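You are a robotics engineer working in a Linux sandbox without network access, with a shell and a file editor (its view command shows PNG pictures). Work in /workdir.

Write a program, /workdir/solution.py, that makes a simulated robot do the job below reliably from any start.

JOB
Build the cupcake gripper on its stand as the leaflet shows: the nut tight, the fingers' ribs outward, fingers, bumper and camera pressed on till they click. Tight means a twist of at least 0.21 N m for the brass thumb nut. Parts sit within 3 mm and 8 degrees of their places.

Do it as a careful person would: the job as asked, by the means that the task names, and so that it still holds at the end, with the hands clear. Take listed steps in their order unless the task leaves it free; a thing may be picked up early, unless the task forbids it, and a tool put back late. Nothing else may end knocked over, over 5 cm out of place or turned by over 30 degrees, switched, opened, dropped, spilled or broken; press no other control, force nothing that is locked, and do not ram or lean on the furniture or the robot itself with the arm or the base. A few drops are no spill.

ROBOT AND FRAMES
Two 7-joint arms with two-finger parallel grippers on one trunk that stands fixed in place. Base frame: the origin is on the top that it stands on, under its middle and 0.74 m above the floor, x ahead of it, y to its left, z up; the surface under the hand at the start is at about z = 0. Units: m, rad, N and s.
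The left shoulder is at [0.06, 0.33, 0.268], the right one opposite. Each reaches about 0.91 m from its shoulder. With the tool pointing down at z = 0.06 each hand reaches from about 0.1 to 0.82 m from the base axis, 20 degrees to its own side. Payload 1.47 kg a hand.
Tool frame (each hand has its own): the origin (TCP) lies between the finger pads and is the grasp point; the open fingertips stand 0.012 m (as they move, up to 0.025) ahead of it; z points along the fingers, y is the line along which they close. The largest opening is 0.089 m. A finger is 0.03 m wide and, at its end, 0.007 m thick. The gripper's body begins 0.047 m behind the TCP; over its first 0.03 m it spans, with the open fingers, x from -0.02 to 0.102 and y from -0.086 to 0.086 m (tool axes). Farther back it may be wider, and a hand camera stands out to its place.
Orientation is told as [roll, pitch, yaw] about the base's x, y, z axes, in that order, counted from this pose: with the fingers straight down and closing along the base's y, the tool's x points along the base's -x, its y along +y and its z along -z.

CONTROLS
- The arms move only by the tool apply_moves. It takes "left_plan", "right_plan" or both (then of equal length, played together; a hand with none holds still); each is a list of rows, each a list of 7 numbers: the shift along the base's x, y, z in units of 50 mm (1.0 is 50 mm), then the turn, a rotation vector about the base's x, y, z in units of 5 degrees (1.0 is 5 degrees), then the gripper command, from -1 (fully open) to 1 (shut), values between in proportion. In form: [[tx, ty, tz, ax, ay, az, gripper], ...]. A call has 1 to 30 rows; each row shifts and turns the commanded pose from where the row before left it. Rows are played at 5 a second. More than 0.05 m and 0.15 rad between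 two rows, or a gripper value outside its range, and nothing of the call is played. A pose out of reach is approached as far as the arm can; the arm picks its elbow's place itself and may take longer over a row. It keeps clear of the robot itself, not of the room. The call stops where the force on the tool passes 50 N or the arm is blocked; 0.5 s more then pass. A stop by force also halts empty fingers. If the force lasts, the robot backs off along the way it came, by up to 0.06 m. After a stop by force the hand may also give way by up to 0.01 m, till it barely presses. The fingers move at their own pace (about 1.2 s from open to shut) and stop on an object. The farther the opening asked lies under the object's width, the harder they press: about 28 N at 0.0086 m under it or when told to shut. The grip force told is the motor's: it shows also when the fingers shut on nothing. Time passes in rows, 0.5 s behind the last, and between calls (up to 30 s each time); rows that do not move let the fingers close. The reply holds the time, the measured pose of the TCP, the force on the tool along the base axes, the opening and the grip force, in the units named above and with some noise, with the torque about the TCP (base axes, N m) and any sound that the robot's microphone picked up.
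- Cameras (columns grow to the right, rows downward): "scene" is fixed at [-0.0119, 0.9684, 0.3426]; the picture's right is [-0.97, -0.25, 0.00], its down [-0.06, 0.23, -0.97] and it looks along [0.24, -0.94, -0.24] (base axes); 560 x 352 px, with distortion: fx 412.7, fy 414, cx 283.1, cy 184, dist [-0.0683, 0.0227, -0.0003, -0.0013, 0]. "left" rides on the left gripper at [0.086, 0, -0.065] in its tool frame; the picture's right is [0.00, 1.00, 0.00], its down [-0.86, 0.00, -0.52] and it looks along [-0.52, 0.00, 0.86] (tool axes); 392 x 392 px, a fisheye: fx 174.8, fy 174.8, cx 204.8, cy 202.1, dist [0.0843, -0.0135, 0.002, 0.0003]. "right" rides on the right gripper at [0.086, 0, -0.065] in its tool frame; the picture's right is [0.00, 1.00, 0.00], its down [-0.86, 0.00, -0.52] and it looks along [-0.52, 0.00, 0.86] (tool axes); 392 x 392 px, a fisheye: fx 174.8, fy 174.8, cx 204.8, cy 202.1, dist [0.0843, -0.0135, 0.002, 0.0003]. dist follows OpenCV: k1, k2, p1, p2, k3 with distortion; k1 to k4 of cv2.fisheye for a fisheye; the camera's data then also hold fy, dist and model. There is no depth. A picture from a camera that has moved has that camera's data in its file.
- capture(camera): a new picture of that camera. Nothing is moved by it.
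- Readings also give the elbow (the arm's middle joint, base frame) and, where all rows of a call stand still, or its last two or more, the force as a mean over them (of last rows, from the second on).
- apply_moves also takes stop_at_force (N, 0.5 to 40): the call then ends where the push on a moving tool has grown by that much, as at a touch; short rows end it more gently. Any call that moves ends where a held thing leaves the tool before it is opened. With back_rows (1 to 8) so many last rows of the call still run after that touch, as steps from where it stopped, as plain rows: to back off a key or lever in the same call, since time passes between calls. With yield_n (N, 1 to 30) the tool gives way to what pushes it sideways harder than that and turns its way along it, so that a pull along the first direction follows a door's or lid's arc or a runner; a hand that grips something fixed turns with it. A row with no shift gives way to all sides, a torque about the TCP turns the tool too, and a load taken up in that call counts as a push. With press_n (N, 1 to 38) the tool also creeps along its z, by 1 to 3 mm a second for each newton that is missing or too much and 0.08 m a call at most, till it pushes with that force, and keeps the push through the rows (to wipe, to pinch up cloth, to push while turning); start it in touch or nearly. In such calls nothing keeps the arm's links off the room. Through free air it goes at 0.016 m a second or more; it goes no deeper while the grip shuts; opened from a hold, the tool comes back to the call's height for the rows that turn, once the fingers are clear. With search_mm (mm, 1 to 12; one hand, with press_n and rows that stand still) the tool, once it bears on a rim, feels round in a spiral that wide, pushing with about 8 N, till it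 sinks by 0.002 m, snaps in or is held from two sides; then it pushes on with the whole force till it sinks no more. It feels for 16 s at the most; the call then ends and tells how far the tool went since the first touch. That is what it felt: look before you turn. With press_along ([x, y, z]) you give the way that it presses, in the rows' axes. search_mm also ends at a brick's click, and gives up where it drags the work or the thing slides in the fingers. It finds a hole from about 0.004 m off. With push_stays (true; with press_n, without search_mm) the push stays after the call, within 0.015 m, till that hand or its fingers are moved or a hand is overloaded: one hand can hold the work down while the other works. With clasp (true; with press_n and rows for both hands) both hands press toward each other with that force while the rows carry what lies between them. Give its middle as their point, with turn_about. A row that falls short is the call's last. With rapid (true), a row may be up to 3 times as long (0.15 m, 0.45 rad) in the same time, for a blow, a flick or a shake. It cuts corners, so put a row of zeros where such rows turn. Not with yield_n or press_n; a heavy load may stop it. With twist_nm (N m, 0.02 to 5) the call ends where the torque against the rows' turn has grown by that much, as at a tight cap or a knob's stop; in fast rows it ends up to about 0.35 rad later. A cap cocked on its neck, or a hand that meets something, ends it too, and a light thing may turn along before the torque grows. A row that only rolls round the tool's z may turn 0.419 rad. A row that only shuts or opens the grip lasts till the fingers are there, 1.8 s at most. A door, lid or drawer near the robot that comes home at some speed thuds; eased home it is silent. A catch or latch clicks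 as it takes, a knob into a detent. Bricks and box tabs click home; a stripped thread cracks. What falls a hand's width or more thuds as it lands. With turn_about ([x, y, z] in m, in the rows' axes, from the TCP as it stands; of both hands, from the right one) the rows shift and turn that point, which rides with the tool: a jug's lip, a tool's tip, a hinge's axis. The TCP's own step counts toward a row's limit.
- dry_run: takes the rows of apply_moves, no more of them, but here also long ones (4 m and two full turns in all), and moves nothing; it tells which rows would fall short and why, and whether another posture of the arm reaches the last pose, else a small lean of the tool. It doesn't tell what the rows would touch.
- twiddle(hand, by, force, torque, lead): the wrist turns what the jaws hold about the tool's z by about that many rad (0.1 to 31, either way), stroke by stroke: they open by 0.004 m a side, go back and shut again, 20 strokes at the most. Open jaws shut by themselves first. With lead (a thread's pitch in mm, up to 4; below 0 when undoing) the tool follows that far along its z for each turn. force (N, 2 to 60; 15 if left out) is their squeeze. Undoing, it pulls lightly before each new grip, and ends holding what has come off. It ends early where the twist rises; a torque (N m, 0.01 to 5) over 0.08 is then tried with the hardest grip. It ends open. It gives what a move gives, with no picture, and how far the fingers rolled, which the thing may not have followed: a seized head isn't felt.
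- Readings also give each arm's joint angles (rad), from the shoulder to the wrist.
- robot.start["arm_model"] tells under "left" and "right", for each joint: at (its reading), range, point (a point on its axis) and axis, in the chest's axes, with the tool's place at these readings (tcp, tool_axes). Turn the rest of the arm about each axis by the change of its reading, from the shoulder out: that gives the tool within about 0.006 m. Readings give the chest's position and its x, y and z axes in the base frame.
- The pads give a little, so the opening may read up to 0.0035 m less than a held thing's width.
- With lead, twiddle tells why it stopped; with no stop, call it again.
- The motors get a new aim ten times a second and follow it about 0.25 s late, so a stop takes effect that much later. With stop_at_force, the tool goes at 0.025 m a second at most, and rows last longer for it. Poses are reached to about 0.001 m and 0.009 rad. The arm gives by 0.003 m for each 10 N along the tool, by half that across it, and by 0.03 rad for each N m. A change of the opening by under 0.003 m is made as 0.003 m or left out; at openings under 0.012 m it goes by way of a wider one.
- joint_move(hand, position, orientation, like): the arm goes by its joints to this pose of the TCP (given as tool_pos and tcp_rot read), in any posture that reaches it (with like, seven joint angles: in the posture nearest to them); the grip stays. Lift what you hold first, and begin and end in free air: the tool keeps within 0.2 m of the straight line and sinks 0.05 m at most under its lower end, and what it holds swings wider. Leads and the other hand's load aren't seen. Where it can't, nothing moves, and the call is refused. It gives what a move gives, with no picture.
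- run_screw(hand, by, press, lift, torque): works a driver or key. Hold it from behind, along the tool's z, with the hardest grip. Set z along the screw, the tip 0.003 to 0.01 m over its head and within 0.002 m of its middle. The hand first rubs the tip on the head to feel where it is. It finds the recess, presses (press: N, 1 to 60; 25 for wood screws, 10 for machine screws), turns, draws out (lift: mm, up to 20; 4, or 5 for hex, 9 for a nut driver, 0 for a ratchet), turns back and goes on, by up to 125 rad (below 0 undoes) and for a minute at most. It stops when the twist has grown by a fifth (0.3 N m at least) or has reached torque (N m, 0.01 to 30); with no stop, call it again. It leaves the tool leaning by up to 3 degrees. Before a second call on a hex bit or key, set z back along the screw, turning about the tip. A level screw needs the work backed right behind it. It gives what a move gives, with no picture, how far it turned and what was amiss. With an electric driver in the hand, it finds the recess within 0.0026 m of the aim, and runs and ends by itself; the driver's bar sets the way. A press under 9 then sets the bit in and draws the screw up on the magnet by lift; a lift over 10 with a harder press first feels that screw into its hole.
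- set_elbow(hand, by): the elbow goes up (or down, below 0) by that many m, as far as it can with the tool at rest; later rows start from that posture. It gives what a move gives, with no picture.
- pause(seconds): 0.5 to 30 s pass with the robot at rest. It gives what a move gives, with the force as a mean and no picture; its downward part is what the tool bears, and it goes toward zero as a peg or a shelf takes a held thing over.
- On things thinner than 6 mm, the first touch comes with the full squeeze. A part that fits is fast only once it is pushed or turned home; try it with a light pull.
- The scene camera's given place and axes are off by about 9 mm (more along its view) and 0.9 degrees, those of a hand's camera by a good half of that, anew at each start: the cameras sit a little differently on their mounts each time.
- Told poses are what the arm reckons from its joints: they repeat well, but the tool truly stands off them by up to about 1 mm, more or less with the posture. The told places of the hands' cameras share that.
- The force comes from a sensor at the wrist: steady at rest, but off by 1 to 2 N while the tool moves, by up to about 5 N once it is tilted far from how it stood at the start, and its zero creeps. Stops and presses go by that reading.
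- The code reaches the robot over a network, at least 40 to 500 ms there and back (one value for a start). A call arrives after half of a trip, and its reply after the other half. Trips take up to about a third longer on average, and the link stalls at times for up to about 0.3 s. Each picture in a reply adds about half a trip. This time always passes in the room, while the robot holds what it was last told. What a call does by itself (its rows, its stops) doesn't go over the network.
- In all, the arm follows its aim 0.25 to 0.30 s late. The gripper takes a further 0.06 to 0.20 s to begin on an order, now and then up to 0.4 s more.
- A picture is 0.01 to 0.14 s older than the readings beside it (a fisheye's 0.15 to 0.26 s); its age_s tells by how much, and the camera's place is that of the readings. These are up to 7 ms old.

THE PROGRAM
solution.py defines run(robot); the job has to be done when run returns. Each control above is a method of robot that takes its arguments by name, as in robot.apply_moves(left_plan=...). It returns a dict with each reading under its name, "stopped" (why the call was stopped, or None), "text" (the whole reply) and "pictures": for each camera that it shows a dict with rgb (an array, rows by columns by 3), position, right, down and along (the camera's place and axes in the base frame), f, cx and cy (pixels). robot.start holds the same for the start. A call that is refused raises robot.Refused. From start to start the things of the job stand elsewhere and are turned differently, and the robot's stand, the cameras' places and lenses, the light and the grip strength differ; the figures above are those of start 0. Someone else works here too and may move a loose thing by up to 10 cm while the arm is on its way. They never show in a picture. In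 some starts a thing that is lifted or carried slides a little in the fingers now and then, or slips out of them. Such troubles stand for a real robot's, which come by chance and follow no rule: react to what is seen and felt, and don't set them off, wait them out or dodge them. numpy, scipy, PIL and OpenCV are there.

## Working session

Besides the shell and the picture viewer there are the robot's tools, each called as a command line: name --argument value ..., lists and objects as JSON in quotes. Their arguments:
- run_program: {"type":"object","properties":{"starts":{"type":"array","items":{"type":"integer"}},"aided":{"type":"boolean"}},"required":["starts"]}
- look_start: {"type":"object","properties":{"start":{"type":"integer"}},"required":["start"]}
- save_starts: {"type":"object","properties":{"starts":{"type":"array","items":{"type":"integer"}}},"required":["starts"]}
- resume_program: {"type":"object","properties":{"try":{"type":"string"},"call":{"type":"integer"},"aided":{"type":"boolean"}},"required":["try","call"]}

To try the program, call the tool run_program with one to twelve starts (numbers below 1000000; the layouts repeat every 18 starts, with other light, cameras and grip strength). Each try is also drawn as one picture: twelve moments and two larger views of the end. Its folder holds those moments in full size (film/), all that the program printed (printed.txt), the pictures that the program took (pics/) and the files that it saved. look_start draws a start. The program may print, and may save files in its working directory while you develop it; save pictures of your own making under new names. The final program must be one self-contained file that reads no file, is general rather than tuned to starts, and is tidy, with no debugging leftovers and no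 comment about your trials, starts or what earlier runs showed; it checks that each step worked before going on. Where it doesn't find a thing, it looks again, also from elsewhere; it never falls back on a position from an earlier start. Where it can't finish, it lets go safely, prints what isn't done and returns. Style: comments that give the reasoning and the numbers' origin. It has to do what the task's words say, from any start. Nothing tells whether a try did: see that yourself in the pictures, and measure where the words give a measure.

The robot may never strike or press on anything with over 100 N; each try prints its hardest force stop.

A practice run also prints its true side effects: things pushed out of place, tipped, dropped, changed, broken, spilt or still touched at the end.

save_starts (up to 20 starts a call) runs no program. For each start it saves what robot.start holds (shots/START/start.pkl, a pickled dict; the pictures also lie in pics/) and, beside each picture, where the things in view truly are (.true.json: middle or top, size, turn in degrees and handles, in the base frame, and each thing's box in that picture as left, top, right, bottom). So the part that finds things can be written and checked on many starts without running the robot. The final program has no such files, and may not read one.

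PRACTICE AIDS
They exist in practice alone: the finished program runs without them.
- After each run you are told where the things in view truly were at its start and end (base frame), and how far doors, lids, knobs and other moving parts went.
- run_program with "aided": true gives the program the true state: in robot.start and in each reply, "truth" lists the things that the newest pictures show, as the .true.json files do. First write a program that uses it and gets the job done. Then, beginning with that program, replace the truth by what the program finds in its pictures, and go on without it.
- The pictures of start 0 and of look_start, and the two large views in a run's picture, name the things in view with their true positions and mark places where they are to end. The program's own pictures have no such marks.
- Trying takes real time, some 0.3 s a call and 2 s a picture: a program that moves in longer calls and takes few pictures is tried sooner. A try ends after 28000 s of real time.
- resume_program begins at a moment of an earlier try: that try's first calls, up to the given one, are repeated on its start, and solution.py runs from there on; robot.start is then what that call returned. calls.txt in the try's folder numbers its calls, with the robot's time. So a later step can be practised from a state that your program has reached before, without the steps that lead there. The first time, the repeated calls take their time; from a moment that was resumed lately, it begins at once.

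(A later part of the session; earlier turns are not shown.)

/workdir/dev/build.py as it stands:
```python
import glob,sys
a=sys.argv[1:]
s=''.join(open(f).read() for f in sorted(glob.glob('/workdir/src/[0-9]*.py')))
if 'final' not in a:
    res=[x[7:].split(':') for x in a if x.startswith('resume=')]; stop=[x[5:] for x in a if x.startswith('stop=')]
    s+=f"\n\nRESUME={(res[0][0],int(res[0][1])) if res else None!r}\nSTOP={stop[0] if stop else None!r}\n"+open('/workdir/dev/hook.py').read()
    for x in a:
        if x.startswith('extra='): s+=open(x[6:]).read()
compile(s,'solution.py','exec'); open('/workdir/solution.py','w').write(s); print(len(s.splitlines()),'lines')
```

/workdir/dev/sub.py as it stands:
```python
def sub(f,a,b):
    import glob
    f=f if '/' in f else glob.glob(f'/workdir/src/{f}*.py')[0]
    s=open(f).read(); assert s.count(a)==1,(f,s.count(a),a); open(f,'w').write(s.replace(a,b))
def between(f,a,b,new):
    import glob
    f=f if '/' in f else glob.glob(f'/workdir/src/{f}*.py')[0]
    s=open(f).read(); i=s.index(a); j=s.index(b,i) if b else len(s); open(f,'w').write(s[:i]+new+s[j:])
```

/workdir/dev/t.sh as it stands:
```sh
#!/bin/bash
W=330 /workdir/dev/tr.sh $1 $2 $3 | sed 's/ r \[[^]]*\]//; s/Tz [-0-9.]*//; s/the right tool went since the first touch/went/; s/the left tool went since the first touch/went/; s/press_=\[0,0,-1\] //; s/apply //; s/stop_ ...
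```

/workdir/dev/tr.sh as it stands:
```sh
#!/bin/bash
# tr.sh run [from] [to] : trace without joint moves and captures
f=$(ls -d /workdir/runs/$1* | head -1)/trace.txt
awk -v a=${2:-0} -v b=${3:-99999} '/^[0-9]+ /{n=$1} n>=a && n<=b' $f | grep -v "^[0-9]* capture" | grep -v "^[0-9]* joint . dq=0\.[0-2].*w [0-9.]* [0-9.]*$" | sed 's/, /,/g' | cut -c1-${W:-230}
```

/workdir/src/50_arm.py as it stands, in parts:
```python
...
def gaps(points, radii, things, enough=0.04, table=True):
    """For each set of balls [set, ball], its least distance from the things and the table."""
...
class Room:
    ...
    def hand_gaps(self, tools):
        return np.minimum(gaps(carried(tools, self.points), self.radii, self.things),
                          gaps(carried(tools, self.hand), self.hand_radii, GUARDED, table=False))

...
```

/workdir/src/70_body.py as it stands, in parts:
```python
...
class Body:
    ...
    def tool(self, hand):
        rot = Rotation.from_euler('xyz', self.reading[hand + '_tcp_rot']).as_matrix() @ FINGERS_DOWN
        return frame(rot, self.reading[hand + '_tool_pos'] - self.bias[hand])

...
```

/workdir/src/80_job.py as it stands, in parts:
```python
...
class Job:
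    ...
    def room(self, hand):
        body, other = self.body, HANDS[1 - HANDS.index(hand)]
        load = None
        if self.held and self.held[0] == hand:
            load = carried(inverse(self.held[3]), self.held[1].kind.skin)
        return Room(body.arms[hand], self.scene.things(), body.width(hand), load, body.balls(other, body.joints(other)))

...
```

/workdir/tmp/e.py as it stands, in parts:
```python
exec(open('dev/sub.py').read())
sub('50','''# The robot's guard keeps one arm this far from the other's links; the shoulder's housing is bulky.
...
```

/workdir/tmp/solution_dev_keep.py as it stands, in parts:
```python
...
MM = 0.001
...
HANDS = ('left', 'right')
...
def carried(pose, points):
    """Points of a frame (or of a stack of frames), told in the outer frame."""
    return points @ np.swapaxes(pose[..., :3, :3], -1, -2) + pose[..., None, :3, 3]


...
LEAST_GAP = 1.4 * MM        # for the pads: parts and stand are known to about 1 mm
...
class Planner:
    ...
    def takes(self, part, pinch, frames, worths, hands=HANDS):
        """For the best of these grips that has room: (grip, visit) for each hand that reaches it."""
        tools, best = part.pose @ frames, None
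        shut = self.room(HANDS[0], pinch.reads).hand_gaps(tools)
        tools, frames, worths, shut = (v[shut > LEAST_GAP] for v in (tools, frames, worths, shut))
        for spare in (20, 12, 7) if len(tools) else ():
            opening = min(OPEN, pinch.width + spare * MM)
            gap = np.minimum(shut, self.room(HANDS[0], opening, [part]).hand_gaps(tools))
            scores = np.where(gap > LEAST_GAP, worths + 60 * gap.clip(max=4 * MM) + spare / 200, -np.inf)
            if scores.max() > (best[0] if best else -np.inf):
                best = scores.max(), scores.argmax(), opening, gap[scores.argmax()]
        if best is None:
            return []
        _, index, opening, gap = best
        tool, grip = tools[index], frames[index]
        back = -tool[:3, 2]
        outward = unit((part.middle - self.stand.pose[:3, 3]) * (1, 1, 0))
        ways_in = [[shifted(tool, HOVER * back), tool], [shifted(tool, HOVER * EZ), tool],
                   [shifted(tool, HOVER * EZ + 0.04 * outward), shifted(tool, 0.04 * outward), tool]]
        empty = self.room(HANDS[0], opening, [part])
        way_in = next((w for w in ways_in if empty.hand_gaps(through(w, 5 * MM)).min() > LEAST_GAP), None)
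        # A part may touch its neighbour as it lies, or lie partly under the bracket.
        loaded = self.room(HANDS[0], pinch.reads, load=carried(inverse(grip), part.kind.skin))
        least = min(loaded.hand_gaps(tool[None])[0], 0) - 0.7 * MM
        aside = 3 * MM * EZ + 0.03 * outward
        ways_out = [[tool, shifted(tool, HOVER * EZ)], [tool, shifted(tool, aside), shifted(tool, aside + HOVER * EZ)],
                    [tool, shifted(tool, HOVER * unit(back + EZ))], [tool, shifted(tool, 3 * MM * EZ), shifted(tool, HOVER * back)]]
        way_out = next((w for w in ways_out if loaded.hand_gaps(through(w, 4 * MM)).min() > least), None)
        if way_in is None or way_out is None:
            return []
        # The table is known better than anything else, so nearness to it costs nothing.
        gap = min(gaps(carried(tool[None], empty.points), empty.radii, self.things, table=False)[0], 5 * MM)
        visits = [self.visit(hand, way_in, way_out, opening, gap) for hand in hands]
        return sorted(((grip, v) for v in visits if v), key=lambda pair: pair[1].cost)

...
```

View /workdir/runs/026_start55/film.png

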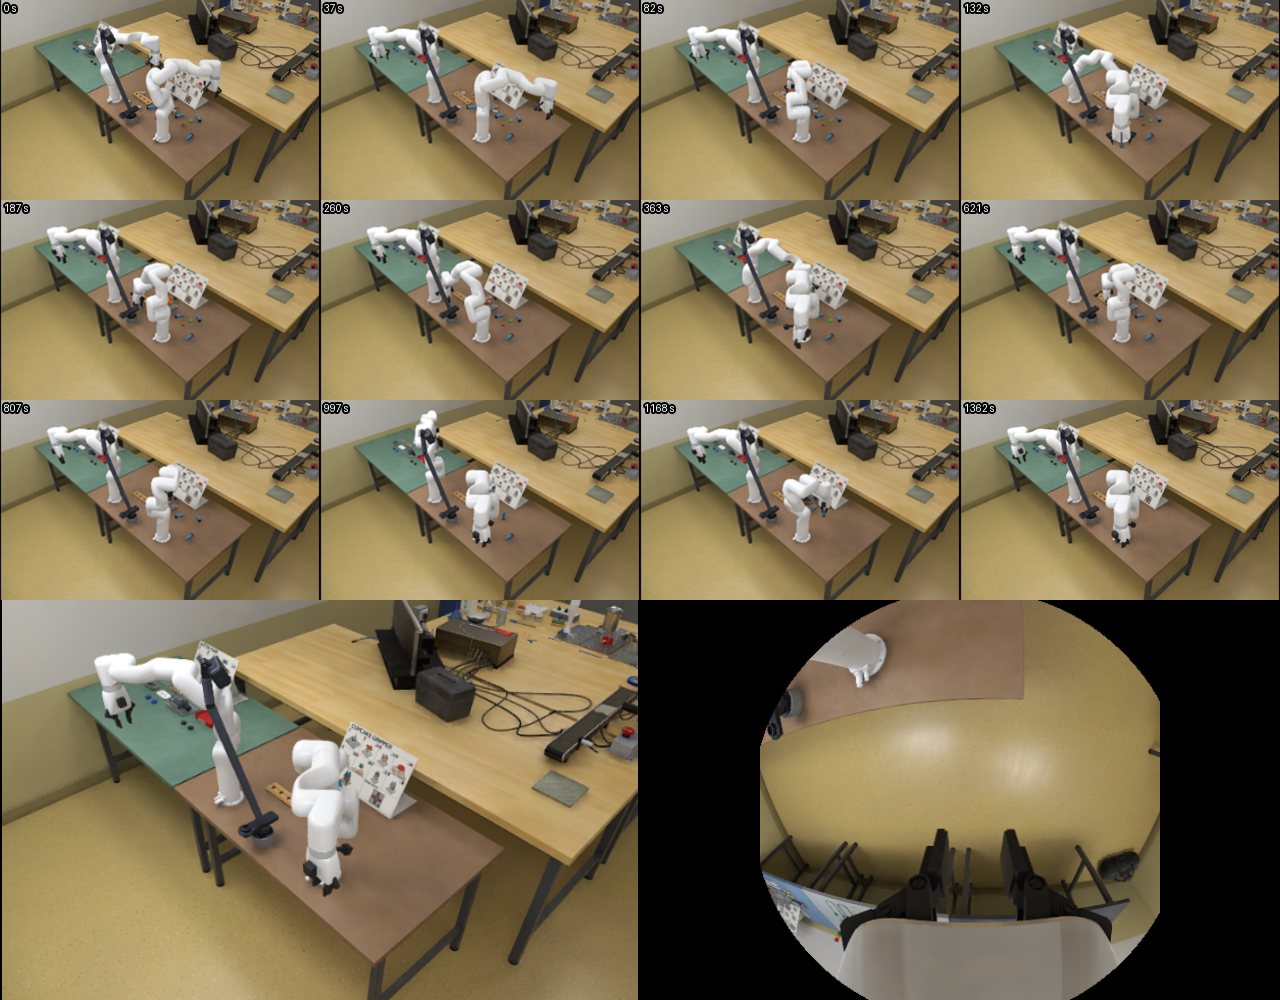

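```bash
cd /workdir; export OMP_NUM_THREADS=1; cat tmp/touch.py | head -30; dev/t.sh 026_start55 266 300 | grep "^    [~+-]" | cut -c1-200; python3 tmp/touch.py 026_start55 276 292 308; ls runs/026_start55/pics | sed -n 1,400p | tr '\n' ' ' | cut -c1-2500
```

```text
exec(open('dev/rep.py').read())
import re,sys
run=sys.argv[1]; D=loadrun(run)
for n in map(int,sys.argv[2:]):
    l=[l for l in open(glob.glob(f'runs/{run}*')[0]+'/trace.txt') if l.startswith(f'{n} ')][0]
    m=re.match(r'(\d+) \w+ (.) .* p (\[.*?\]) r (\[.*?\]) .* w ([0-9.]+) (.*)',l)
    T=frame(Rotation.from_euler('xyz',np.radians(eval(m[4]))).as_matrix()@FINGERS_DOWN,np.array(eval(m[3]))/1000)
    e=max((e for e in D['log'] if e['n']<=n),key=lambda e:e['n']); j=job_at(e['state'])
    P=hand_points(float(m[5])/1000)[0]; H=carried(T,P); print(n,'table',round(H[:,2].min()*1000,1),(P[H[:,2].argmin()]*1000).round())
    for t in j.scene.things()+truth_parts(e):
        d=t.distance(H)
        if d.min()<0.012: print('  ',getattr(t,'kind',None) and t.kind.name,'true' if getattr(t,'seen_from',1)==0 else '',(t.middle*1000).round(),round(d.min()*1000,1),(P[d.argmin()]*1000).round(),(H[d.argmin()]*1000).round())
    ~ finger@[220.3,-1.8,11.2] y58 r2 d0.19 by 0.4  truth[0.7,-0.2,-0.2] yaw57.0 tilt92
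    ~ finger@[220.3,-1.6,11.2] y58 r2 d0.19 by 0.4  truth[0.7,-0.4,-0.2] yaw57.0 tilt92
    ~ finger@[220.3,-1.7,11.2] y58 r2 d0.19 by 0.3  truth[0.7,-0.3,-0.2] yaw57.0 tilt92
    ~ finger@[220.6,-0.9,11.2] y58 r2 d0.19 by 1.1  truth[0.4,-1.1,-0.2] yaw57.0 tilt92
276 table 6.6 [-15.  29.  23.]
   None  [248. 153.   8.] 1.4 [-2. 30. 16.] [213.  42.  14.]
   finger  [220.  -2.  11.] 9.8 [ 6. 22. -2.] [203.  39.  32.]
   finger true [220.  -2.  12.] 9.7 [ 4. 22. 16.] [204.  38.  14.]
292 table 6.6 [-15. -29.  23.]
   None  [248. 153.   8.] 2.2 [-2. 30. 16.] [212.  41.  14.]
   finger  [220.  -2.  11.] 9.5 [ 4. 22.  3.] [203.  38.  28.]
   finger true [220.  -2.  12.] 9.1 [ 4. 22.  3.] [203.  38.  28.]
308 table 6.1 [-15.  29.  23.]
   None  [248. 153.   8.] 2.1 [  2. -30.  16.] [213.  42.  13.]
   finger  [221.  -1.  11.] 9.6 [ -4. -22.   3.] [204.  39.  27.]
   hub  [340. -80.  73.] 11.7 [101.  18. -63.] [269. -52.  92.]
   hub true [340. -79.  74.] 11.5 [101.  18. -63.] [269. -52.  92.]
   finger true [220.  -2.  12.] 9.7 [ -4. -22.   3.] [204.  39.  27.]
000_left.json 000_left.png 000_right.json 000_right.png 000_scene.json 000_scene.png 005_left.json 005_left.png 008_left.json 008_left.png 012_left.json 012_left.png 015_left.json 015_left.png 019_left.json 019_left.png 022_left.json 022_left.png 035_right.json 035_right.png 038_right.json 038_right.png 040_right.json 040_right.png 042_right.json 042_right.png 045_right.json 045_right.png 047_right.json 047_right.png 050_right.json 050_right.png 052_right.json 052_right.png 055_right.json 055_right.png 057_right.json 057_right.png 074_right.json 074_right.png 082_right.json 082_right.png 096_left.json 096_left.png 111_left.json 111_left.png 116_left.json 116_left.png 121_left.json 121_left.png 134_right.json 134_right.png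 150_right.json 150_right.png 154_right.json 154_right.png 159_right.json 159_right.png 162_right.json 162_right.png 176_right.json 176_right.png 184_right.json 184_right.png 189_right.json 189_right.png 201_right.json 201_right.png 206_right.json 206_right.png 210_right.json 210_right.png 223_left.json 223_left.png 236_left.json 236_left.png 240_left.json 240_left.png 245_left.json 245_left.png 257_left.json 257_left.png 261_left.json 261_left.png 281_left.json 281_left.png 291_right.json 291_right.png 304_right.json 304_right.png 310_right.json 310_right.png 316_right.json 316_right.png 322_right.json 322_right.png 332_left.json 332_left.png 339_left.json 339_left.png 349_right.json 349_right.png 356_right.json 356_right.png 367_left.json 367_left.png 380_left.json 380_left.png 385_left.json 385_left.png 388_left.json 388_left.png 397_left.json 397_left.png 403_left.json 403_left.png 412_right.json 412_right.png 426_right.json 426_right.png 431_right.json 431_right.png 436_right.json 436_right.png 440_right.json 440_right.png 452_right.json 452_right.png 458_right.json 458_right.png 463_right.json 463_right.png 476_right.json 476_right.png 481_right.json 481_right.png 493_left.json 493_left.png 502_left.json 502_left.png 508_left.json 508_left.png 519_right.json 519_right.png 530_right.json 530_right.png 535_right.json 535_right.png 546_left.json 546_left.png 556_left.json 556_left.png 562_left.json 562_left.png 573_right.json 573_right.png 581_right.json 581_right.png 586_right.json 586_right.png 596_left.json 596_left.png 609_left.json 609_left.png 614_left.json 614_left.png 623_right.json 623_right.png 633_right.json 633_right.png 639_right.json 639_right.png 643_right.json 643_right.png 652_left.json 652_left.png 666_left.json 666_le
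```

```bash
cd /workdir; export OMP_NUM_THREADS=1; dev/t.sh 026_start54 28 80 | grep -v "^    ~" | cut -c1-220 | head -60; for r in 52 57; do n=$(grep -n "jaws shut to 0" runs/026_start$r/trace.txt | head -1 | cut -d: -f1); sed -n "$((n-22)),$((n+6))p" runs/026_start$r/trace.txt | grep -v "^[0-9]* apply" | cut -c1-170; echo; done
```

```text
    + new mount@[198.4,139.1,19.0] y55 r0 d0.35  truth[-2.4,0.9,0.0] yaw57.0 tilt0
    + new mount@[454.0,86.6,19.0] y90 r0 d0.24  truth[-0.0,1.4,0.0] yaw90.0 tilt0
    + new disc@[116.5,-35.5,4.5] y0 r0 d0.39  truth[-0.5,0.5,0.5] yaw-21.0 tilt0
    + new nut@[506.3,-170.9,8.0] y0 r0 d0.33  truth[-0.3,0.9,-0.0] yaw98.0 tilt0
    + new bumper@[423.4,-166.5,8.5] y0 r0 d0.32  truth[-0.4,-0.5,0.5] yaw175.0 tilt0
    + new finger@[130.4,41.1,11.2] y-87 r2 d0.39  truth[-1.4,-0.1,-0.2] yaw-88.0 tilt92
    + new finger@[329.8,-51.1,11.2] y-161 r2 d0.28  truth[0.2,0.1,-0.2] yaw-160.0 tilt92
    + new finger@[216.3,-102.3,11.2] y106 r2 d0.35  truth[-0.3,0.3,-0.2] yaw107.0 tilt92
    + new camera@[429.2,-19.8,12.0] y-113 r1 d0.25  truth[-0.2,0.8,-0.0] yaw-115.0 tilt90
    + new hub@[393.0,221.1,7.5] y-8 r0 d0.32  truth[-0.0,0.9,0.5] yaw82.0 tilt0
    + new mount@[352.0,342.0,19.0] y112 r0 d0.42  truth[-1.0,3.0,0.0] yaw111.0 tilt0
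    + new mount@[120.8,463.5,19.0] y-117 r0 d0.50  truth[-2.8,1.5,-0.0] yaw-123.0 tilt0
    + new finger@[352.3,-360.6,11.2] y60 r2 d0.49  truth[-1.3,1.6,-0.2] yaw60.0 tilt92
STAND [340.3  69.3] -135.1 bias [ 0.7 -0.1  0. ] corr [[5.5,0.2,0.8],[5.0,-4.8,-5.1]] leaflet [0.514 0.083] board [0.25  0.302]
STATE 36 hub
CHOSE hub@[392.8,220.6,7.5] y-8 r0 d0.27 right pinch1 lean0 open89 cost0.5/0.3 final=True goal[340.3,69.3,66.0] cpu9
39 r s5 n=5 d=[0.8,-1.0,-47.9] p [393.0,220.7,32.3] F [0.2,-0.3,0.3]  w 88.7 0.0
40 r s5 n=6 d=[-0.1,0.0,-12.3] p [393.7,220.1,19.3] F [0.0,-0.2,0.2]  w 88.7 0.2
41 r s5 n=2 d=[-0.8,0.6,0.7] p [392.6,220.5,20.5] F [0.1,-0.2,0.2]  w 88.7 0.1
42 r s5 n=2 d=[0.3,0.2,-0.5] p [392.2,220.9,20.3] F [0.1,-0.3,0.2]  w 88.7 0.1
43 r n=3 p [392.6,221.2,20.8] F [-0.2,-0.7,1.9]  w 77.6 26.8
44 r n=5 d=[0.3,-0.5,59.2] p [393.1,220.7,78.8] F [0.0,-0.2,-0.9]  w 77.6 26.8
47 r s5 n=4 d=[-0.5,-0.3,-31.8] p [339.3,69.1,150.5] F [0.0,-0.2,-0.9]  w 77.6 26.8
    HELD hub@[340.3,69.3,137.7] y-0 r0 d0.00 tilt0  truth[-1.3,-0.3,-5.7] yaw90.0 tilt0
49 r s4 n=28 d=[-0.0,0.0,-65.2] p [340.0,69.9,91.5] F [-0.2,-0.3,0.7]  w 77.6 26.7 stopped in row 27: FORCE
50 r press_=8 n=6 p [340.1,70.2,91.5] F [0.7,-0.8,5.4]  w 77.6 26.9
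51 r press_=8 search=3 n=6 p [339.6,69.1,91.7] F [0.6,1.2,0.7]  w 77.6 27.0 went: [-0.0004,-0.0011,0.0002] stopped in row 6: it sank and bears again,or is held from two s
52 r press_=8 search=5 n=6 p [339.7,69.3,91.4] F [-1.4,-1.1,9.8]  w 77.6 26.7 went: [0.0001,0.0001,-0.0002]
53 r n=8 d=[0.0,0.0,90.6] p [339.9,68.0,177.0] F [-0.1,-0.1,-1.0]  w 77.6 26.8
PRINT Trying again: the hub did not go home.
    HELD hub@[320.5,-200.2,57.5] y-30 r0 d0.00 tilt0  truth[-1.5,0.2,-4.5] yaw60.0 tilt0
58 r s5 n=4 d=[-0.5,0.2,-42.0] p [318.5,-199.4,28.4] F [0.0,-0.2,-0.7]  w 77.6 27.0
59 r s3 n=9 d=[0.3,-0.6,-11.1] p [319.5,-199.2,25.4] F [0.1,-0.1,0.6]  w 77.6 26.6 stopped in row 5: FORCE
60 r n=3 p [318.2,-199.9,25.4] F [0.1,-0.2,0.3]  w 88.7 0.2
61 r n=5 d=[0.0,0.0,60.0] p [318.5,-199.5,85.9] F [0.1,0.0,0.0]  w 88.7 0.0
STATE 62 hub
CHOSE hub@[318.9,-199.9,7.5] y-30 r0 d0.17 left pinch0 lean0 open89 cost0.0/0.3 final=True goal[340.3,69.3,66.0] cpu13
74 l s5 n=5 d=[-1.0,-0.8,-48.2] p [319.1,-200.6,32.2] F [0.3,-0.5,0.3]  w 88.7 0.0
75 l s5 n=2 d=[-0.7,-0.1,-0.2] p [317.8,-201.1,31.8] F [0.1,-0.3,0.1]  w 88.7 0.0
76 l s5 n=2 d=[0.6,0.4,0.2] p [318.6,-200.1,31.8] F [0.6,-0.2,0.2]  w 88.7 0.0
77 l s5 n=5 d=[-0.2,-0.6,-11.8] p [318.7,-201.3,20.6] F [-0.1,-0.4,0.0]  w 88.7 0.1
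78 l s5 n=2 d=[-0.3,0.6,-0.6] p [318.2,-201.0,19.7] F [0.1,-0.8,0.3]  w 88.7 0.0
79 l n=3 p [318.4,-201.1,20.2] F [0.2,-0.5,0.3]  w 77.6 26.4
80 l n=5 d=[0.0,0.4,59.8] p [318.5,-200.2,80.3] F [0.0,-0.2,-0.8]  w 77.6 26.3
188 joint r dq=0.01 q=[0.4, -0.2, 0.0, 2.1, -0.1, 1.2, 2.1] p [442.1, -174.8, 268.4] r [-1.7, 6.5, 86.5] F [-0.4, -0.6, 0.2] Tz 0.0 w 71.9 0.0
189 joint r dq=0.01 q=[-0.3, -0.2, 0.0, 2.0, -0.1, 1.4, 2.1] p [460.7, -457.1, 306.0] r [-0.7, 5.1, 45.4] F [0.1, -0.5, 0.2] Tz -0.02 w 71.9 0.1
190 joint r dq=0.02 q=[-0.9, -0.1, -0.0, 1.9, -0.1, 1.5, 2.1] p [293.2, -684.4, 343.2] r [0.5, 4.2, 4.7] F [-0.3, 0.1, -0.2] Tz -0.01 w 71.9 0.2
191 joint r dq=0.05 q=[-1.6, -0.1, -0.0, 1.7, -0.0, 1.6, 2.1] p [15.9, -752.6, 379.4] r [1.7, 3.0, -35.9] F [-0.5, -0.1, 0.1] Tz -0.01 w 71.9 0.1
192 joint r dq=0.09 q=[-2.3, -0.1, -0.1, 1.6, -0.0, 1.7, 2.1] p [-238.2, -626.1, 415.7] r [2.9, 1.7, -75.9] F [-0.1, -0.3, -0.1] Tz -0.01 w 71.9 0.0
193 joint l dq=0.29 q=[-1.8, -0.1, 0.2, 1.7, 0.0, 1.5, 0.9] p [63.0, 781.2, 349.2] r [-2.0, -1.2, -37.7] F [0.4, 0.2, -0.5] Tz -0.02 w 39.9 0.0
194 joint l dq=0.56 q=[-1.3, -0.0, 0.5, 1.9, 0.0, 1.3, 0.7] p [393.7, 657.0, 278.9] r [-1.2, -1.0, -95.2] F [0.3, 0.7, -0.1] Tz -0.02 w 39.9 0.1
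195 joint l dq=0.15 q=[-0.1, 0.0, 0.1, 2.1, -0.0, 1.1, 0.5] p [531.0, 324.9, 210.0] r [-0.7, -0.6, -152.4] F [0.8, 0.1, -0.1] Tz -0.01 w 39.9 0.0
196 joint l dq=0.05 q=[0.8, 0.1, 0.1, 2.2, -0.0, 0.9, 0.3] p [380.7, 0.1, 144.5] r [-0.2, 0.2, 150.0] F [0.7, 0.0, -0.3] Tz -0.02 w 39.9 0.0
197 joint l dq=0.06 q=[0.7, 0.2, 0.1, 2.3, -0.0, 0.7, 0.3] p [381.3, 0.1, 84.5] r [-0.1, 0.2, 150.1] F [0.6, 0.6, 0.0] Tz -0.01 w 39.9 0.1
199 capture left
    ~ disc@[380.8, -0.6, 4.5] y120 r0 d0.17 by 0.2  truth[0.2, 0.6, 0.5] yaw-127.0 tilt0
207 capture left
    + new disc@[431.5, -38.3, 4.5] y0 r0 d0.20  truth[-0.5, 0.3, 0.5] yaw-122.0 tilt0
PRINT Trying again: the jaws shut to 0.0 mm on the disc.
STATE 207 disc
CHOSE disc@[431.5, -38.3, 4.5] y0 r0 d0.20 left pinch10 lean0 open76 cost0.0/0.5 final=True goal[339.9, -180.6, 96.5] cpu28
208 joint l dq=0.01 q=[0.8, 0.4, 0.0, 2.0, -0.0, 0.8, 0.3] p [433.0, -37.7, 84.1] r [-0.1, 0.0, 150.1] F [0.6, 0.2, 0.0] Tz -0.01 w 76.6 0.0
209 capture left
    ~ finger@[442.1, -187.7, 11.2] y-8 r2 d0.18 by 4.0  truth[-1.1, -0.3, -0.2] yaw-11.0 tilt92
    ~ disc@[431.6, -37.9, 4.5] y0 r0 d0.17 by 0.5  truth[-0.6, -0.1, 0.5] yaw-122.0 tilt0

226 capture left
INSPECT True nut@[340.1, 70.1, 104.0] y14 r0 d0.17 [0.88 0.57]  truth[-0.1, -0.1, -0.0] yaw153.0 tilt0 hub hub@[340.1, 70.1, 73.5] y-0 r0 d0.16  truth[-0.1, -0.1, 0.5] ya
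STATE 226 bumper
CHOSE bumper@[120.6, -13.4, 8.5] y0 r0 d0.24 left pinch0 lean0 open52 cost2.0/1.1 final=False goal[400.0, 260.0, 0.0] cpu29
227 joint l dq=0.02 q=[0.9, -0.3, 0.2, 2.5, 0.1, 0.9, 0.5] p [242.5, 10.7, 172.5] r [0.0, 0.1, 148.6] F [0.8, 0.5, 0.9] Tz -0.01 w 43.7 0.1
228 joint l dq=0.05 q=[1.3, -0.3, 0.1, 2.6, 0.0, 0.8, 1.4] p [132.2, -13.7, 147.8] r [0.1, 0.2, -179.8] F [0.3, 0.2, 0.3] Tz -0.02 w 43.7 0.1
229 joint l dq=0.07 q=[1.3, -0.1, 0.1, 2.7, 0.0, 0.6, 1.4] p [132.1, -13.8, 88.4] r [0.0, 0.1, -179.9] F [0.3, 0.6, 0.2] Tz -0.01 w 43.7 0.0
231 capture left
    ~ camera@[223.3, 13.4, 12.0] y-170 r1 d0.14 by 4.6  truth[0.7, 0.6, -0.0] yaw-171.0 tilt90
    ~ bumper@[122.5, -15.3, 8.5] y0 r0 d0.17 by 2.7  truth[0.5, -0.7, 0.5] yaw80.0 tilt0
237 capture left
    ~ camera@[223.4, 13.4, 12.0] y-170 r1 d0.14 by 0.1  truth[0.6, 0.6, -0.0] yaw-171.0 tilt90
    + new bumper@[88.6, -53.5, 8.5] y0 r0 d0.20  truth[-0.6, -0.5, 0.5] yaw70.0 tilt0
PRINT Trying again: the jaws shut to 0.0 mm on the bumper.
STATE 237 bumper
CHOSE bumper@[88.6, -53.5, 8.5] y0 r0 d0.20 left pinch0 lean10 open52 cost1.3/0.5 final=False goal[400.0, 260.0, 0.0] cpu31
238 joint l dq=0.12 q=[1.3, -0.0, 0.1, 2.5, 0.3, 0.7, 1.2] p [102.4, -54.0, 88.7] r [0.1, -10.2, -179.8] F [0.0, 0.2, 0.4] Tz 0.0 w 52.4 0.0
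239 capture left
    ~ camera@[223.9, 8.9, 12.0] y-170 r1 d0.17 by 10.2  truth[0.1, 5.1, -0.0] yaw-171.0 tilt90
    ~ finger@[210.5, -157.4, 11.2] y63 r2 d0.18 by 1.2  truth[1.5, -0.6, -0.2] yaw64.0 tilt92
```

```bash
cd /workdir; export OMP_NUM_THREADS=1; grep -ho "heard: [a-z ,]*" runs/02*/trace.txt | sort | uniq -c | sort -rn | head; cat > tmp/ed.py <<'EOF'
exec(open('dev/sub.py').read())
sub('60','''            gap = np.minimum(shut, self.room(HANDS[0], opening, [part]).hand_gaps(tools))
            scores = np.where(gap > LEAST_GAP, worths + 60 * gap.clip(max=4 * MM) + spare / 200, -np.inf)
            if scores.max() > (best[0] if best else -np.inf):
                best = scores.max(), scores.argmax(), opening, gap[scores.argmax()]
        if best is None:
            return []
        _, index, opening, gap = best
''','''            empty = self.room(HANDS[0], opening, [part])
            gap = np.minimum(shut, empty.hand_gaps(tools))
            # The table is known better than anything else, so other things get more room.
            beside = gaps(carried(tools, empty.points), empty.radii, self.things, 6 * MM, table=False)
            scores = np.where(gap > LEAST_GAP, worths + 60 * gap.clip(max=4 * MM) + 25 * beside + spare / 200, -np.inf)
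            if scores.max() > (best[0] if best else -np.inf):
                best = scores.max(), scores.argmax(), opening, empty, beside[scores.argmax()]
        if best is None:
            return []
        _, index, opening, empty, gap = best
''')
sub('60','''        empty = self.room(HANDS[0], opening, [part])
        way_in = next(''','''        way_in = next(''')
sub('60','''        # The table is known better than anything else, so nearness to it costs nothing.
        gap = min(gaps(carried(tool[None], empty.points), empty.radii, self.things, table=False)[0], 5 * MM)
''','')
EOF
python3 tmp/ed.py; python3 dev/build.py; (time python3 dev/plantest.py 0 1 2 3 4 5 6 7 8 > tmp/p0.txt 2>&1 &  python3 dev/plantest.py 9 10 11 12 13 14 15 16 17 > tmp/p1.txt 2>&1; wait); cat tmp/p0.txt tmp/p1.txt
```

```text
    217 heard: snap
     39 heard: snap stopped in row 
      6 heard: snap stops so far
      3 heard: thud stopped 
      1 heard: pop
2234 lines
0: hub[r] mou[rp0/9,r] mou[r] mou[l(c1.5)] mou[lp0/20(c3.0),r] dis[lp3(c1.5)(C1.5),r] nut[r] bum[l] fin[lp1,rp1/25(C1.7),r] fin[rp1,lp1/25(C1.9),r] fin[rp1/24(C2.1),l] fin[rp1/24(C2.1),l] cam[lp0/45,l/15] 26
1: hub[r] mou[l] mou[r] mou[r] mou[r] dis[l] nut[l] bum[r] fin[rp1,lp1/25(C1.6),r] fin[rp1/24(C2.5),l] fin[rp1/24(C2.0),l] fin[rp1(c3.2),lp1/25(C2.1),r] cam[rp1/28(C1.5),l/15] 22
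2: hub[r] mou[lp2,l] mou[r] mou[r] mou[r] dis[l] nut[r] bum[l] fin[rp1,lp1/25(C1.7),l] fin[rp1/24(C2.1),l] fin[lp1/24(C2.0),r] fin[lp1/24(C2.0),r] cam[rp0/45(c1.6),l/15] 21
3: hub[r] mou[r] mou[r] mou[r] mou[l] dis[l] nut[l] bum[lp4,r] fin[lp1,rp1/25(C2.0),l] fin[lp1,rp1/25(C2.1),l] fin[lp1/24(C2.0),r] fin[lp1/24(C2.1),l] cam[lp0/24,l/15] 28
4: hub[r] mou[rp0/20,r] mou[lp2,l] mou[l] mou[r] dis[l] nut[l] bum[r] fin[rp1/24(C1.9),r] fin[lp1/24(c2.2)(C1.9),r] fin[rp1/24(c3.2)(C1.9),r] fin[rp1(c3.3),lp1/25(C1.7),r] cam[lp0/45(c2.0),l/15] 24
5: hub[r] mou[l] mou[r] mou[l] mou[l(c3.3)] dis[l] nut[l] bum[l] fin[lp1/24(C2.0),r] fin[lp1/24(C2.0),l] fin[lp1/24(C2.0),r] fin[rp1/24(c3.1)(C2.1),l] cam[rp11/65(c2.4),l/15] 19
6: hub[r] mou[lp2,r] mou[l] mou[rp0,r] mou[l] dis[l] nut[l] bum[l] fin[rp3/9,lp1/25(C2.0),r] fin[lp2/45(c2.0),l] fin[lp1/24(C2.1),l] fin[lp1/24(c1.7)(C2.2),l] cam[rp0/45(C1.8),l/15] 28
7: hub[r(c2.0)] mou[l] mou[l] mou[l] mou[rp2/45(c3.5),l] dis[r] nut[r] bum[r] fin[lp2/55(c2.2),r] fin[rp1,rp1/25(C1.7),l] fin[rp1/24(C1.6),l] fin[lp1/24(C2.0),l] cam[lp12/9,lp0/34,r/15] 28
8: hub[r] mou[rp0,r] mou[l] mou[r] mou[lp0/20(c3.5),r] dis[l] nut[r] bum[l] fin[lp1/24(C2.0),r] fin[rp1/24(C2.1),l] fin[rp1/24(C2.1),l] fin[rp1/24(c2.0)(C2.1),l] cam[lp11/28,l/15] 25
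9: hub[r] mou[r] mou[l] mou[r] mou[l] dis[l] nut[r] bum[r] fin[lp1,rp1/25(c1.6)(C1.8),r] fin[rp1/24(C1.7),r] fin[rp1/24(C2.3),l] fin[rp1/24(C1.6),l] cam[rp0/45(c1.9),l/15] 24
10: hub[r] mou[lp0/9,l] mou[l] mou[lp0/20(c2.1),l] mou[rp2/45(c3.2),l] dis[lp1,l] nut[r] bum[l] fin[rp1/24(C2.2),r] fin[rp1/24(C2.2),l] fin[lp1/24,l] fin[lp1/24,l] cam[lp0/45,r/15] 27
11: hub[r] mou[lp2,l] mou[l] mou[l] mou[lp0/45(c1.7)(t32),r] dis[l] nut[r] bum[l] fin[lp1,rp1/25(C2.2),l] fin[lp1/24,l] fin[lp1/24,l] fin[rp1/24(C2.1),l] cam[rp0/45(c2.1),l/15] 56
12: hub[l] mou[l] mou[l] mou[l] mou[l] dis[r] nut[r] bum[r] fin[lp1,rp1/25(C3.4),l] fin[lp1/24(C1.7),l] fin[rp2/45,l] fin[rp1/24(C3.4),l] cam[lp0/45(c2.0),r/15] 29
13: hub[r] mou[rp2,r] mou[r] mou[r] mou[l] dis[r] nut[l] bum[l] fin[lp1,rp1/25(C2.1),r(c1.8)] fin[lp1/24(C2.0),r] fin[rp1/24(C2.1),l] fin[lp2/34(c2.6)(C1.6),l] cam[rp0/34,l/15] 24
14: hub[r] mou[l] mou[l] mou[rp0/20(c2.3),r] mou[r] dis[l] nut[r] bum[r] fin[rp1/24(C2.2),r(c3.1)] fin[rp1/24(C2.2),r(c3.1)] fin[lp1/24(C2.0),r] fin[lp1,rp2/55(c5.3),r] cam[rp0/34(C1.5),l/15] 23
15: hub[r] mou[l] mou[l(c2.3)] mou[r(c2.2)] mou[r] dis[rp2(C2.3),r(c2.3)] nut[l] bum[r] fin[rp1/24(C2.2),l] fin[rp1/10(C2.1),lp1/25(C4.3),r(c1.8)] fin[rp1/24(c1.6)(C2.2),l] fin[rp1/24(c1.8)(C2.2),l] cam[rp0/24(C1.7),r/15] 27
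16: hub[l] mou[l] mou[r] mou[r] mou[l] dis[rp0/9(c3.4),l] nut[r] bum[lp2/20,l] fin[rp1/10,lp2/25,l] fin[rp1/24,l] fin[rp1/24(C2.2),r] fin[rp1/24(C2.2),r(c2.2)] cam[rp0/55(c3.4),l/15(c1.6)] 35
17: hub[r] mou[r(c1.7)] mou[r] mou[l] mou[lp0/34,r] dis[r] nut[r] bum[l] fin[lp1/24(C2.0),r] fin[lp1/24(C2.0),r] fin[lp1,lp1/25(C2.0),r] fin[lp1/24(C2.0),r] cam[rp0/55(c3.1)(t17),l/15] 40
real	3m46.405s
user	3m40.558s
sys	0m0.854s
```

```bash
cd /workdir; f=$(grep -l "heard: pop" runs/02*/trace.txt); echo $f; grep -B12 -A8 "heard: pop" $f | grep -v "^    ~" | cut -c1-230; cat src/00_head.py src/10_geometry.py; cat dev/build.py
```

```text
runs/024_start47/trace.txt
CHOSE finger@[213.3, -66.6, 38.5] y127 r0 d0.26 left pinch1 lean35 open44 cost0.8/1.1 final=False goal[281.3, -242.3, 0.0] cpu362
878 joint l dq=0.1 q=[1.1, -0.0, 0.1, 1.8, 0.0, 1.6, 1.1] p [193.9, -69.3, 303.9] r [-11.0, -6.2, 172.0] F [-1.5, 0.7, 0.7] Tz -0.03 w 60.0 0.1
879 joint l dq=0.09 q=[1.4, 0.3, 0.1, 2.0, -0.5, 1.3, -0.7] p [174.0, -92.5, 140.4] r [0.1, -34.9, 37.0] F [-1.0, 1.1, 1.1] Tz -0.12 w 60.0 0.0
880 joint l dq=0.04 q=[1.5, 0.4, 0.1, 2.0, -0.6, 1.2, -0.6] p [174.0, -92.3, 80.0] r [0.2, -35.0, 37.1] F [-1.2, 0.1, 0.8] Tz -0.07 w 60.0 0.1
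881 apply l n=3 d=[0.0, 0.0, 0.0] g=0.01 p [173.9, -92.4, 80.3] r [0.1, -34.9, 37.1] F [-1.1, 0.8, 1.0] Tz -0.11 w 44.0 0.0
882 capture left
883 apply l stop_a=5 n=5 d=[22.1, 16.3, -39.1] g=0.01 p [195.6, -75.9, 41.0] r [0.2, -34.9, 37.1] F [-1.4, 0.5, 1.0] Tz -0.09 w 44.0 0.0
884 apply l stop_a=5 n=5 d=[5.8, 4.0, -9.6] g=0.01 p [202.2, -72.0, 30.9] r [-0.2, -35.3, 37.2] F [-1.0, 0.7, 1.0] Tz -0.09 w 44.0 0.1
885 apply l stop_a=5 n=2 d=[-0.8, 0.1, 0.5] g=0.01 p [201.1, -72.2, 32.1] r [0.1, -34.9, 37.0] F [-1.1, 0.6, 1.0] Tz -0.09 w 44.0 0.0
886 apply l stop_a=5 n=2 d=[0.3, 0.3, -0.7] g=0.01 p [201.1, -72.2, 31.0] r [0.2, -34.9, 37.0] F [-1.0, 1.2, 0.9] Tz -0.12 w 44.0 0.0
887 apply l n=3 d=[0.0, 0.0, 0.0] g=1.0 p [203.4, -74.4, 32.1] r [0.1, -34.7, 36.6] F [3.3, -5.0, 0.8] Tz -0.47 w 14.0 28.3
888 apply l n=5 d=[-2.0, 2.5, 59.3] g=1.0 p [201.1, -70.7, 90.0] r [-0.1, -35.1, 37.1] F [2.9, -4.1, -2.7] Tz -0.38 w 14.0 27.7
889 joint l dq=0.01 q=[1.5, 0.2, 0.1, 2.1, -0.5, 1.3, -0.6] p [147.0, -70.3, 115.7] r [-0.1, -34.9, 36.9] F [-1.1, 0.7, 0.5] Tz -0.09 w 14.0 27.9 heard: pop
890 joint l dq=0.02 q=[1.2, 0.5, 0.1, 1.8, 0.1, 1.2, 0.2] p [168.2, -138.0, 77.0] r [1.8, -19.5, 122.8] F [-1.5, 1.7, 0.8] Tz -0.01 w 14.0 27.9
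891 joint l dq=0.01 q=[1.0, 0.7, -0.0, 1.6, 0.7, 1.0, 1.1] p [291.3, -236.2, 81.5] r [0.1, -35.0, -149.9] F [-0.9, 0.4, -0.2] Tz 0.06 w 14.0 28.3
892 capture left
    HELD finger@[279.6, -240.1, 89.0] y-60 r0 d0.00 tilt0  truth[-17.6, -12.9, -12.0] yaw30.0 tilt104
893 apply l stop_a=5 n=4 d=[0.4, 0.1, -42.5] g=1.0 p [291.6, -236.3, 38.5] r [0.1, -34.9, -150.0] F [-0.5, 0.7, 0.1] Tz 0.07 w 14.0 27.9
894 apply l stop_a=3 n=9 d=[0.1, 0.2, -10.5] g=1.0 p [291.5, -236.6, 28.9] r [-0.1, -35.4, -150.4] F [-0.9, 0.6, 1.8] Tz 0.06 w 13.6 27.7
895 apply l n=3 d=[0.0, 0.0, 0.0] g=0.1 p [291.5, -236.2, 28.5] r [-0.1, -35.4, -150.4] F [-0.5, 0.7, 0.4] Tz 0.08 w 39.6 0.0
896 apply l n=5 d=[29.8, 17.2, 49.1] g=0.1 p [322.0, -218.6, 77.2] r [-0.4, -35.1, -150.1] F [-0.8, 0.7, 0.1] Tz 0.09 w 39.6 0.1
"""Builds the cupcake gripper on its stand."""
import itertools

import cv2
import numpy as np
from scipy import ndimage
from scipy.optimize import least_squares
from scipy.sparse.csgraph import dijkstra
from scipy.spatial import ConvexHull
from scipy.spatial.transform import Rotation

MM = 0.001
DEG = np.pi / 180
EX, EY, EZ = np.eye(3)
HANDS = ('left', 'right')


class GiveUp(Exception):
    """The job can't go on; the text says why."""


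class Retry(Exception):
    """A step went wrong in a way that a new look and a new plan may mend."""


# --------------------------------------------------------------------------
# Frames (4 x 4 matrices) and solids made of convex pieces
# --------------------------------------------------------------------------

def unit(v):
    return np.asarray(v, float) / np.linalg.norm(v)


def turn(rotvec):
    return Rotation.from_rotvec(rotvec).as_matrix()


def frame(rot=np.eye(3), pos=(0, 0, 0)):
    pose = np.eye(4)
    pose[:3, :3], pose[:3, 3] = rot, pos
    return pose


def flat(x, y, yaw, z=0.0):
    """An upright frame."""
    return frame(turn(yaw * EZ), (x, y, z))


def shifted(pose, by):
    return frame(pose[:3, :3], pose[:3, 3] + by)


def carried(pose, points):
    """Points of a frame (or of a stack of frames), told in the outer frame."""
    return points @ np.swapaxes(pose[..., :3, :3], -1, -2) + pose[..., None, :3, 3]


def inverse(pose):
    return frame(pose[:3, :3].T, -pose[:3, :3].T @ pose[:3, 3])


def rotation_between(a, b):
    """The rotation vector (outer axes) that takes frame a to frame b."""
    return Rotation.from_matrix(b[:3, :3] @ a[:3, :3].T).as_rotvec()


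def yaw_of(pose):
    return np.arctan2(pose[1, 0], pose[0, 0])


def wrap(angle, period=2 * np.pi):
    return (angle + period / 2) % period - period / 2


def levelling(down):
    """The shortest rotation that makes a direction point straight down."""
    axis = np.cross(down, -EZ)
    if np.linalg.norm(axis) < 1e-6:
        return np.eye(3) if down[2] < 0 else turn(np.pi * EY)
    return turn(unit(axis) * np.arccos(np.clip(-down[2], -1, 1)))


class Piece:
    """A convex solid of one paint, from its corners in mm."""

    def __init__(self, corners, paint):
        self.corners, self.paint = np.asarray(corners, float) * MM, paint
        self.hull = ConvexHull(self.corners)
        self.planes = np.unique(self.hull.equations.round(6), axis=0)
        self.middle = self.corners.mean(0)
        # An outline that is dense enough to be cut off where it passes behind a lens.
        self.dots = self.skin(max(0.015, np.ptp(self.corners, axis=0).max() / 12))

    def skin(self, spacing):
        """The corners, and points on the faces about that far apart."""
        points = [self.corners]
        for a, b, c in self.corners[self.hull.simplices]:
            n = int(max(np.linalg.norm([a - b, b - c, c - a], axis=1)) / spacing * 2) + 1
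            i, j = np.triu_indices(n + 1)
            points.append(a + np.outer(i, b - a) / n + np.outer(j - i, c - a) / n)
        points = np.vstack(points)
        first = np.unique(np.round(points / spacing), axis=0, return_index=True)[1]
        return points[np.union1d(first, np.arange(len(self.corners)))]


def box(x, y, z, paint):
    return Piece(list(itertools.product(x, y, z)), paint)


def rod(radius, z, paint, at=(0, 0), sides=20):
    angles = np.arange(sides) * 2 * np.pi / sides
    return Piece([(at[0] + radius * np.cos(a), at[1] + radius * np.sin(a), h)
                  for a in angles for h in z], paint)


def slab(outline, span, across, paint):
    """A plane outline drawn out over a span of the axis with that number."""
    return Piece([np.insert(np.array(p, float), across, s) for p in outline for s in span], paint)


class Shape:
    """A union of convex pieces."""

    def __init__(self, *pieces):
        self.pieces = pieces
        self.corners = np.vstack([p.corners for p in pieces])
        self.middle = (self.corners.min(0) + self.corners.max(0)) / 2
        self.radius = np.linalg.norm(self.corners - self.middle, axis=1).max()
        self.planes = np.vstack([p.planes for p in pieces])
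        self.firsts = np.cumsum([0] + [len(p.planes) for p in pieces[:-1]])

    def distance(self, points):
        """Distance of points from the surface: negative inside, too small off an edge."""
        heights = points @ self.planes[:, :3].T + self.planes[:, 3]
        return np.maximum.reduceat(heights, self.firsts, axis=-1).min(-1)

    def skin(self, spacing):
        points = np.vstack([p.skin(spacing) for p in self.pieces])
        return points[self.distance(points) > -0.1 * MM]


class Thing:
    """A shape at a place in the base frame."""

    def __init__(self, shape, pose):
        self.shape, self.pose = shape, pose

    @property
    def middle(self):
        return carried(self.pose, self.shape.middle)[0]

    def distance(self, points):
        return self.shape.distance((points - self.pose[:3, 3]) @ self.pose[:3, :3])
import glob,sys
a=sys.argv[1:]
s=''.join(open(f).read() for f in sorted(glob.glob('/workdir/src/[0-9]*.py')))
if 'final' not in a:
    res=[x[7:].split(':') for x in a if x.startswith('resume=')]; stop=[x[5:] for x in a if x.startswith('stop=')]
    s+=f"\n\nRESUME={(res[0][0],int(res[0][1])) if res else None!r}\nSTOP={stop[0] if stop else None!r}\n"+open('/workdir/dev/hook.py').read()
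    for x in a:
        if x.startswith('extra='): s+=open(x[6:]).read()
compile(s,'solution.py','exec'); open('/workdir/solution.py','w').write(s); print(len(s.splitlines()),'lines')
```

```bash
cd /workdir; grep -v "^    ~\|^[0-9]* \(apply\|joint\|capture\)" runs/024_start47/trace.txt | tail -42 | cut -c1-200; cat runs/024_start47/printed.txt | tail -5
```

```text
PRINT Trying again: the finger has slid by 5 mm in the jaws.
    HELD finger@[279.6, -239.9, 88.2] y0 r0 d0.00 tilt0  truth[-4.6, -0.1, 0.8] yaw0.0 tilt0
STATE 758 finger
CHOSE finger@[276.4, -240.2, 38.5] y-0 r0 d0.15 left pinch0 lean0 open40 cost0.1/0.2 final=True goal[293.9, 39.9, 97.0] cpu331
    HELD finger@[292.0, 38.3, 152.4] y45 r0 d0.00 tilt0  truth[0.0, -0.3, 0.6] yaw45.0 tilt0
INSPECT True finger@[292.0, 38.0, 135.5] y45 r0 d0.16 [0.91 0.3 ]  truth[-0.0, -1.0, 0.5] yaw45.0 tilt0 hub hub@[262.1, 8.0, 73.5] y45 r0 d0.16  truth[-0.1, -0.0, -0.5] yaw45.0 tilt0
STATE 778 finger
CHOSE finger@[453.6, -362.0, 11.2] y-28 r2 d0.22 right pinch1 lean26 open44 cost0.8/2.1 final=False goal[277.7, -241.3, 0.0] cpu332
    HELD finger@[280.2, -239.4, 88.7] y-150 r0 d0.00 tilt0  truth[-22.2, 35.4, -24.7] yaw-151.0 tilt98
STATE 804 finger
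CHOSE finger@[260.6, -205.0, 11.2] y-148 r2 d0.15 right pinch1 lean26 open44 cost1.5/2.1 final=False goal[297.7, -241.3, 0.0] cpu336
    HELD finger@[299.4, -239.2, 88.2] y-150 r0 d0.00 tilt0  truth[-1.4, -0.8, 1.8] yaw-150.0 tilt0
STATE 827 finger
CHOSE finger@[300.0, -239.7, 38.5] y-149 r0 d0.15 left pinch0 lean0 open40 cost0.2/0.0 final=True goal[230.3, 39.8, 97.0] cpu339
    + new finger@[201.1, -38.6, 11.2] y25 r2 d0.27  truth[23.9, -22.4, 23.8] yaw-142.0 tilt125
    HELD finger@[232.6, 38.4, 152.2] y135 r0 d0.00 tilt0  truth[-0.6, -0.4, -4.2] yaw135.0 tilt1
INSPECT True finger@[232.1, 38.0, 135.5] y135 r0 d0.16 [0.97 0.78]  truth[-0.1, 0.0, 0.5] yaw135.0 tilt0 hub hub@[262.1, 8.0, 73.5] y45 r0 d0.16  truth[-0.1, -0.0, -0.5] yaw45.0 tilt0
STATE 857 finger
PRINT Trying again: no untried grip is left for the finger.
STATE 867 finger
CHOSE finger@[213.3, -66.6, 38.5] y127 r0 d0.26 left pinch1 lean35 open44 cost0.8/1.1 final=False goal[281.3, -242.3, 0.0] cpu362
    HELD finger@[279.6, -240.1, 89.0] y-60 r0 d0.00 tilt0  truth[-17.6, -12.9, -12.0] yaw30.0 tilt104
STATE 897 finger
CHOSE finger@[286.8, -240.7, 38.5] y125 r0 d0.18 left pinch0 lean0 open40 cost2.1/0.0 final=True goal[294.0, -23.7, 97.0] cpu365
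PRINT Trying again: the finger is not where it was.
STATE 902 finger
CHOSE finger@[261.4, -254.8, 12.0] y-145 r1 d0.16 right pinch0 lean43 open40 cost0.1/2.0 final=False goal[202.3, -201.3, 0.0] cpu366
    HELD finger@[200.2, -199.7, 87.8] y-30 r0 d0.00 tilt0  truth[0.8, -0.3, -1.8] yaw-31.0 tilt1
STATE 926 finger
CHOSE finger@[201.9, -200.6, 38.5] y-30 r0 d0.18 left pinch0 lean0 open40 cost0.1/0.0 final=True goal[294.0, -23.7, 97.0] cpu368
    HELD finger@[292.0, -21.4, 152.3] y-45 r0 d0.00 tilt0  truth[-1.0, -0.6, -3.3] yaw-45.0 tilt0
INSPECT True finger@[291.8, -22.2, 135.5] y-46 r0 d0.16 [0.96 0.32]  truth[0.2, -0.8, 0.5] yaw-46.0 tilt0 hub hub@[262.1, 8.0, 73.5] y44 r0 d0.16  truth[-0.1, -0.0, -0.5] yaw45.0 tilt0
STATE 952 camera
CHOSE camera@[444.2, -192.1, 12.0] y23 r1 d0.17 right pinch0 lean45 open44 cost2.0/0.3 final=False goal[420.0, -140.0, 0.0] cpu370
    HELD camera@[419.8, -139.7, 71.4] y150 r0 d0.00 tilt0  truth[0.2, -0.3, -0.4] yaw-30.0 tilt0
STATE 978 camera
CHOSE camera@[419.7, -139.3, 21.5] y150 r0 d0.18 left pinch6 lean16 open44 cost0.2/0.0 final=True goal[262.3, -72.0, 40.0] cpu373
    HELD camera@[262.5, -72.1, 79.5] y-150 r0 d0.00 tilt0  truth[-0.5, -0.9, 0.5] yaw30.0 tilt0
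    - lost camera@[314.0, 521.5, 12.0] y-44 r1 d0.26
INSPECT True camera@[262.3, -72.0, 61.5] y-150 r0 d0.16 [0. 0.]  truth[-0.3, -0.0, 0.5] yaw30.0 tilt0 hub hub@[262.1, 8.0, 73.5] y43 r0 d0.16  truth[-0.1, -0.0, -0.5] yaw45.0 tilt0
PRINT The gripper is built.
PRINT calls 1009 pics 157 cpu 374
[748] Trying again: the finger has slid by 5 mm in the jaws.
[867] Trying again: no untried grip is left for the finger.
[902] Trying again: the finger is not where it was.
[1004] The gripper is built.
[1009] calls 1009 pics 157 cpu 374
```

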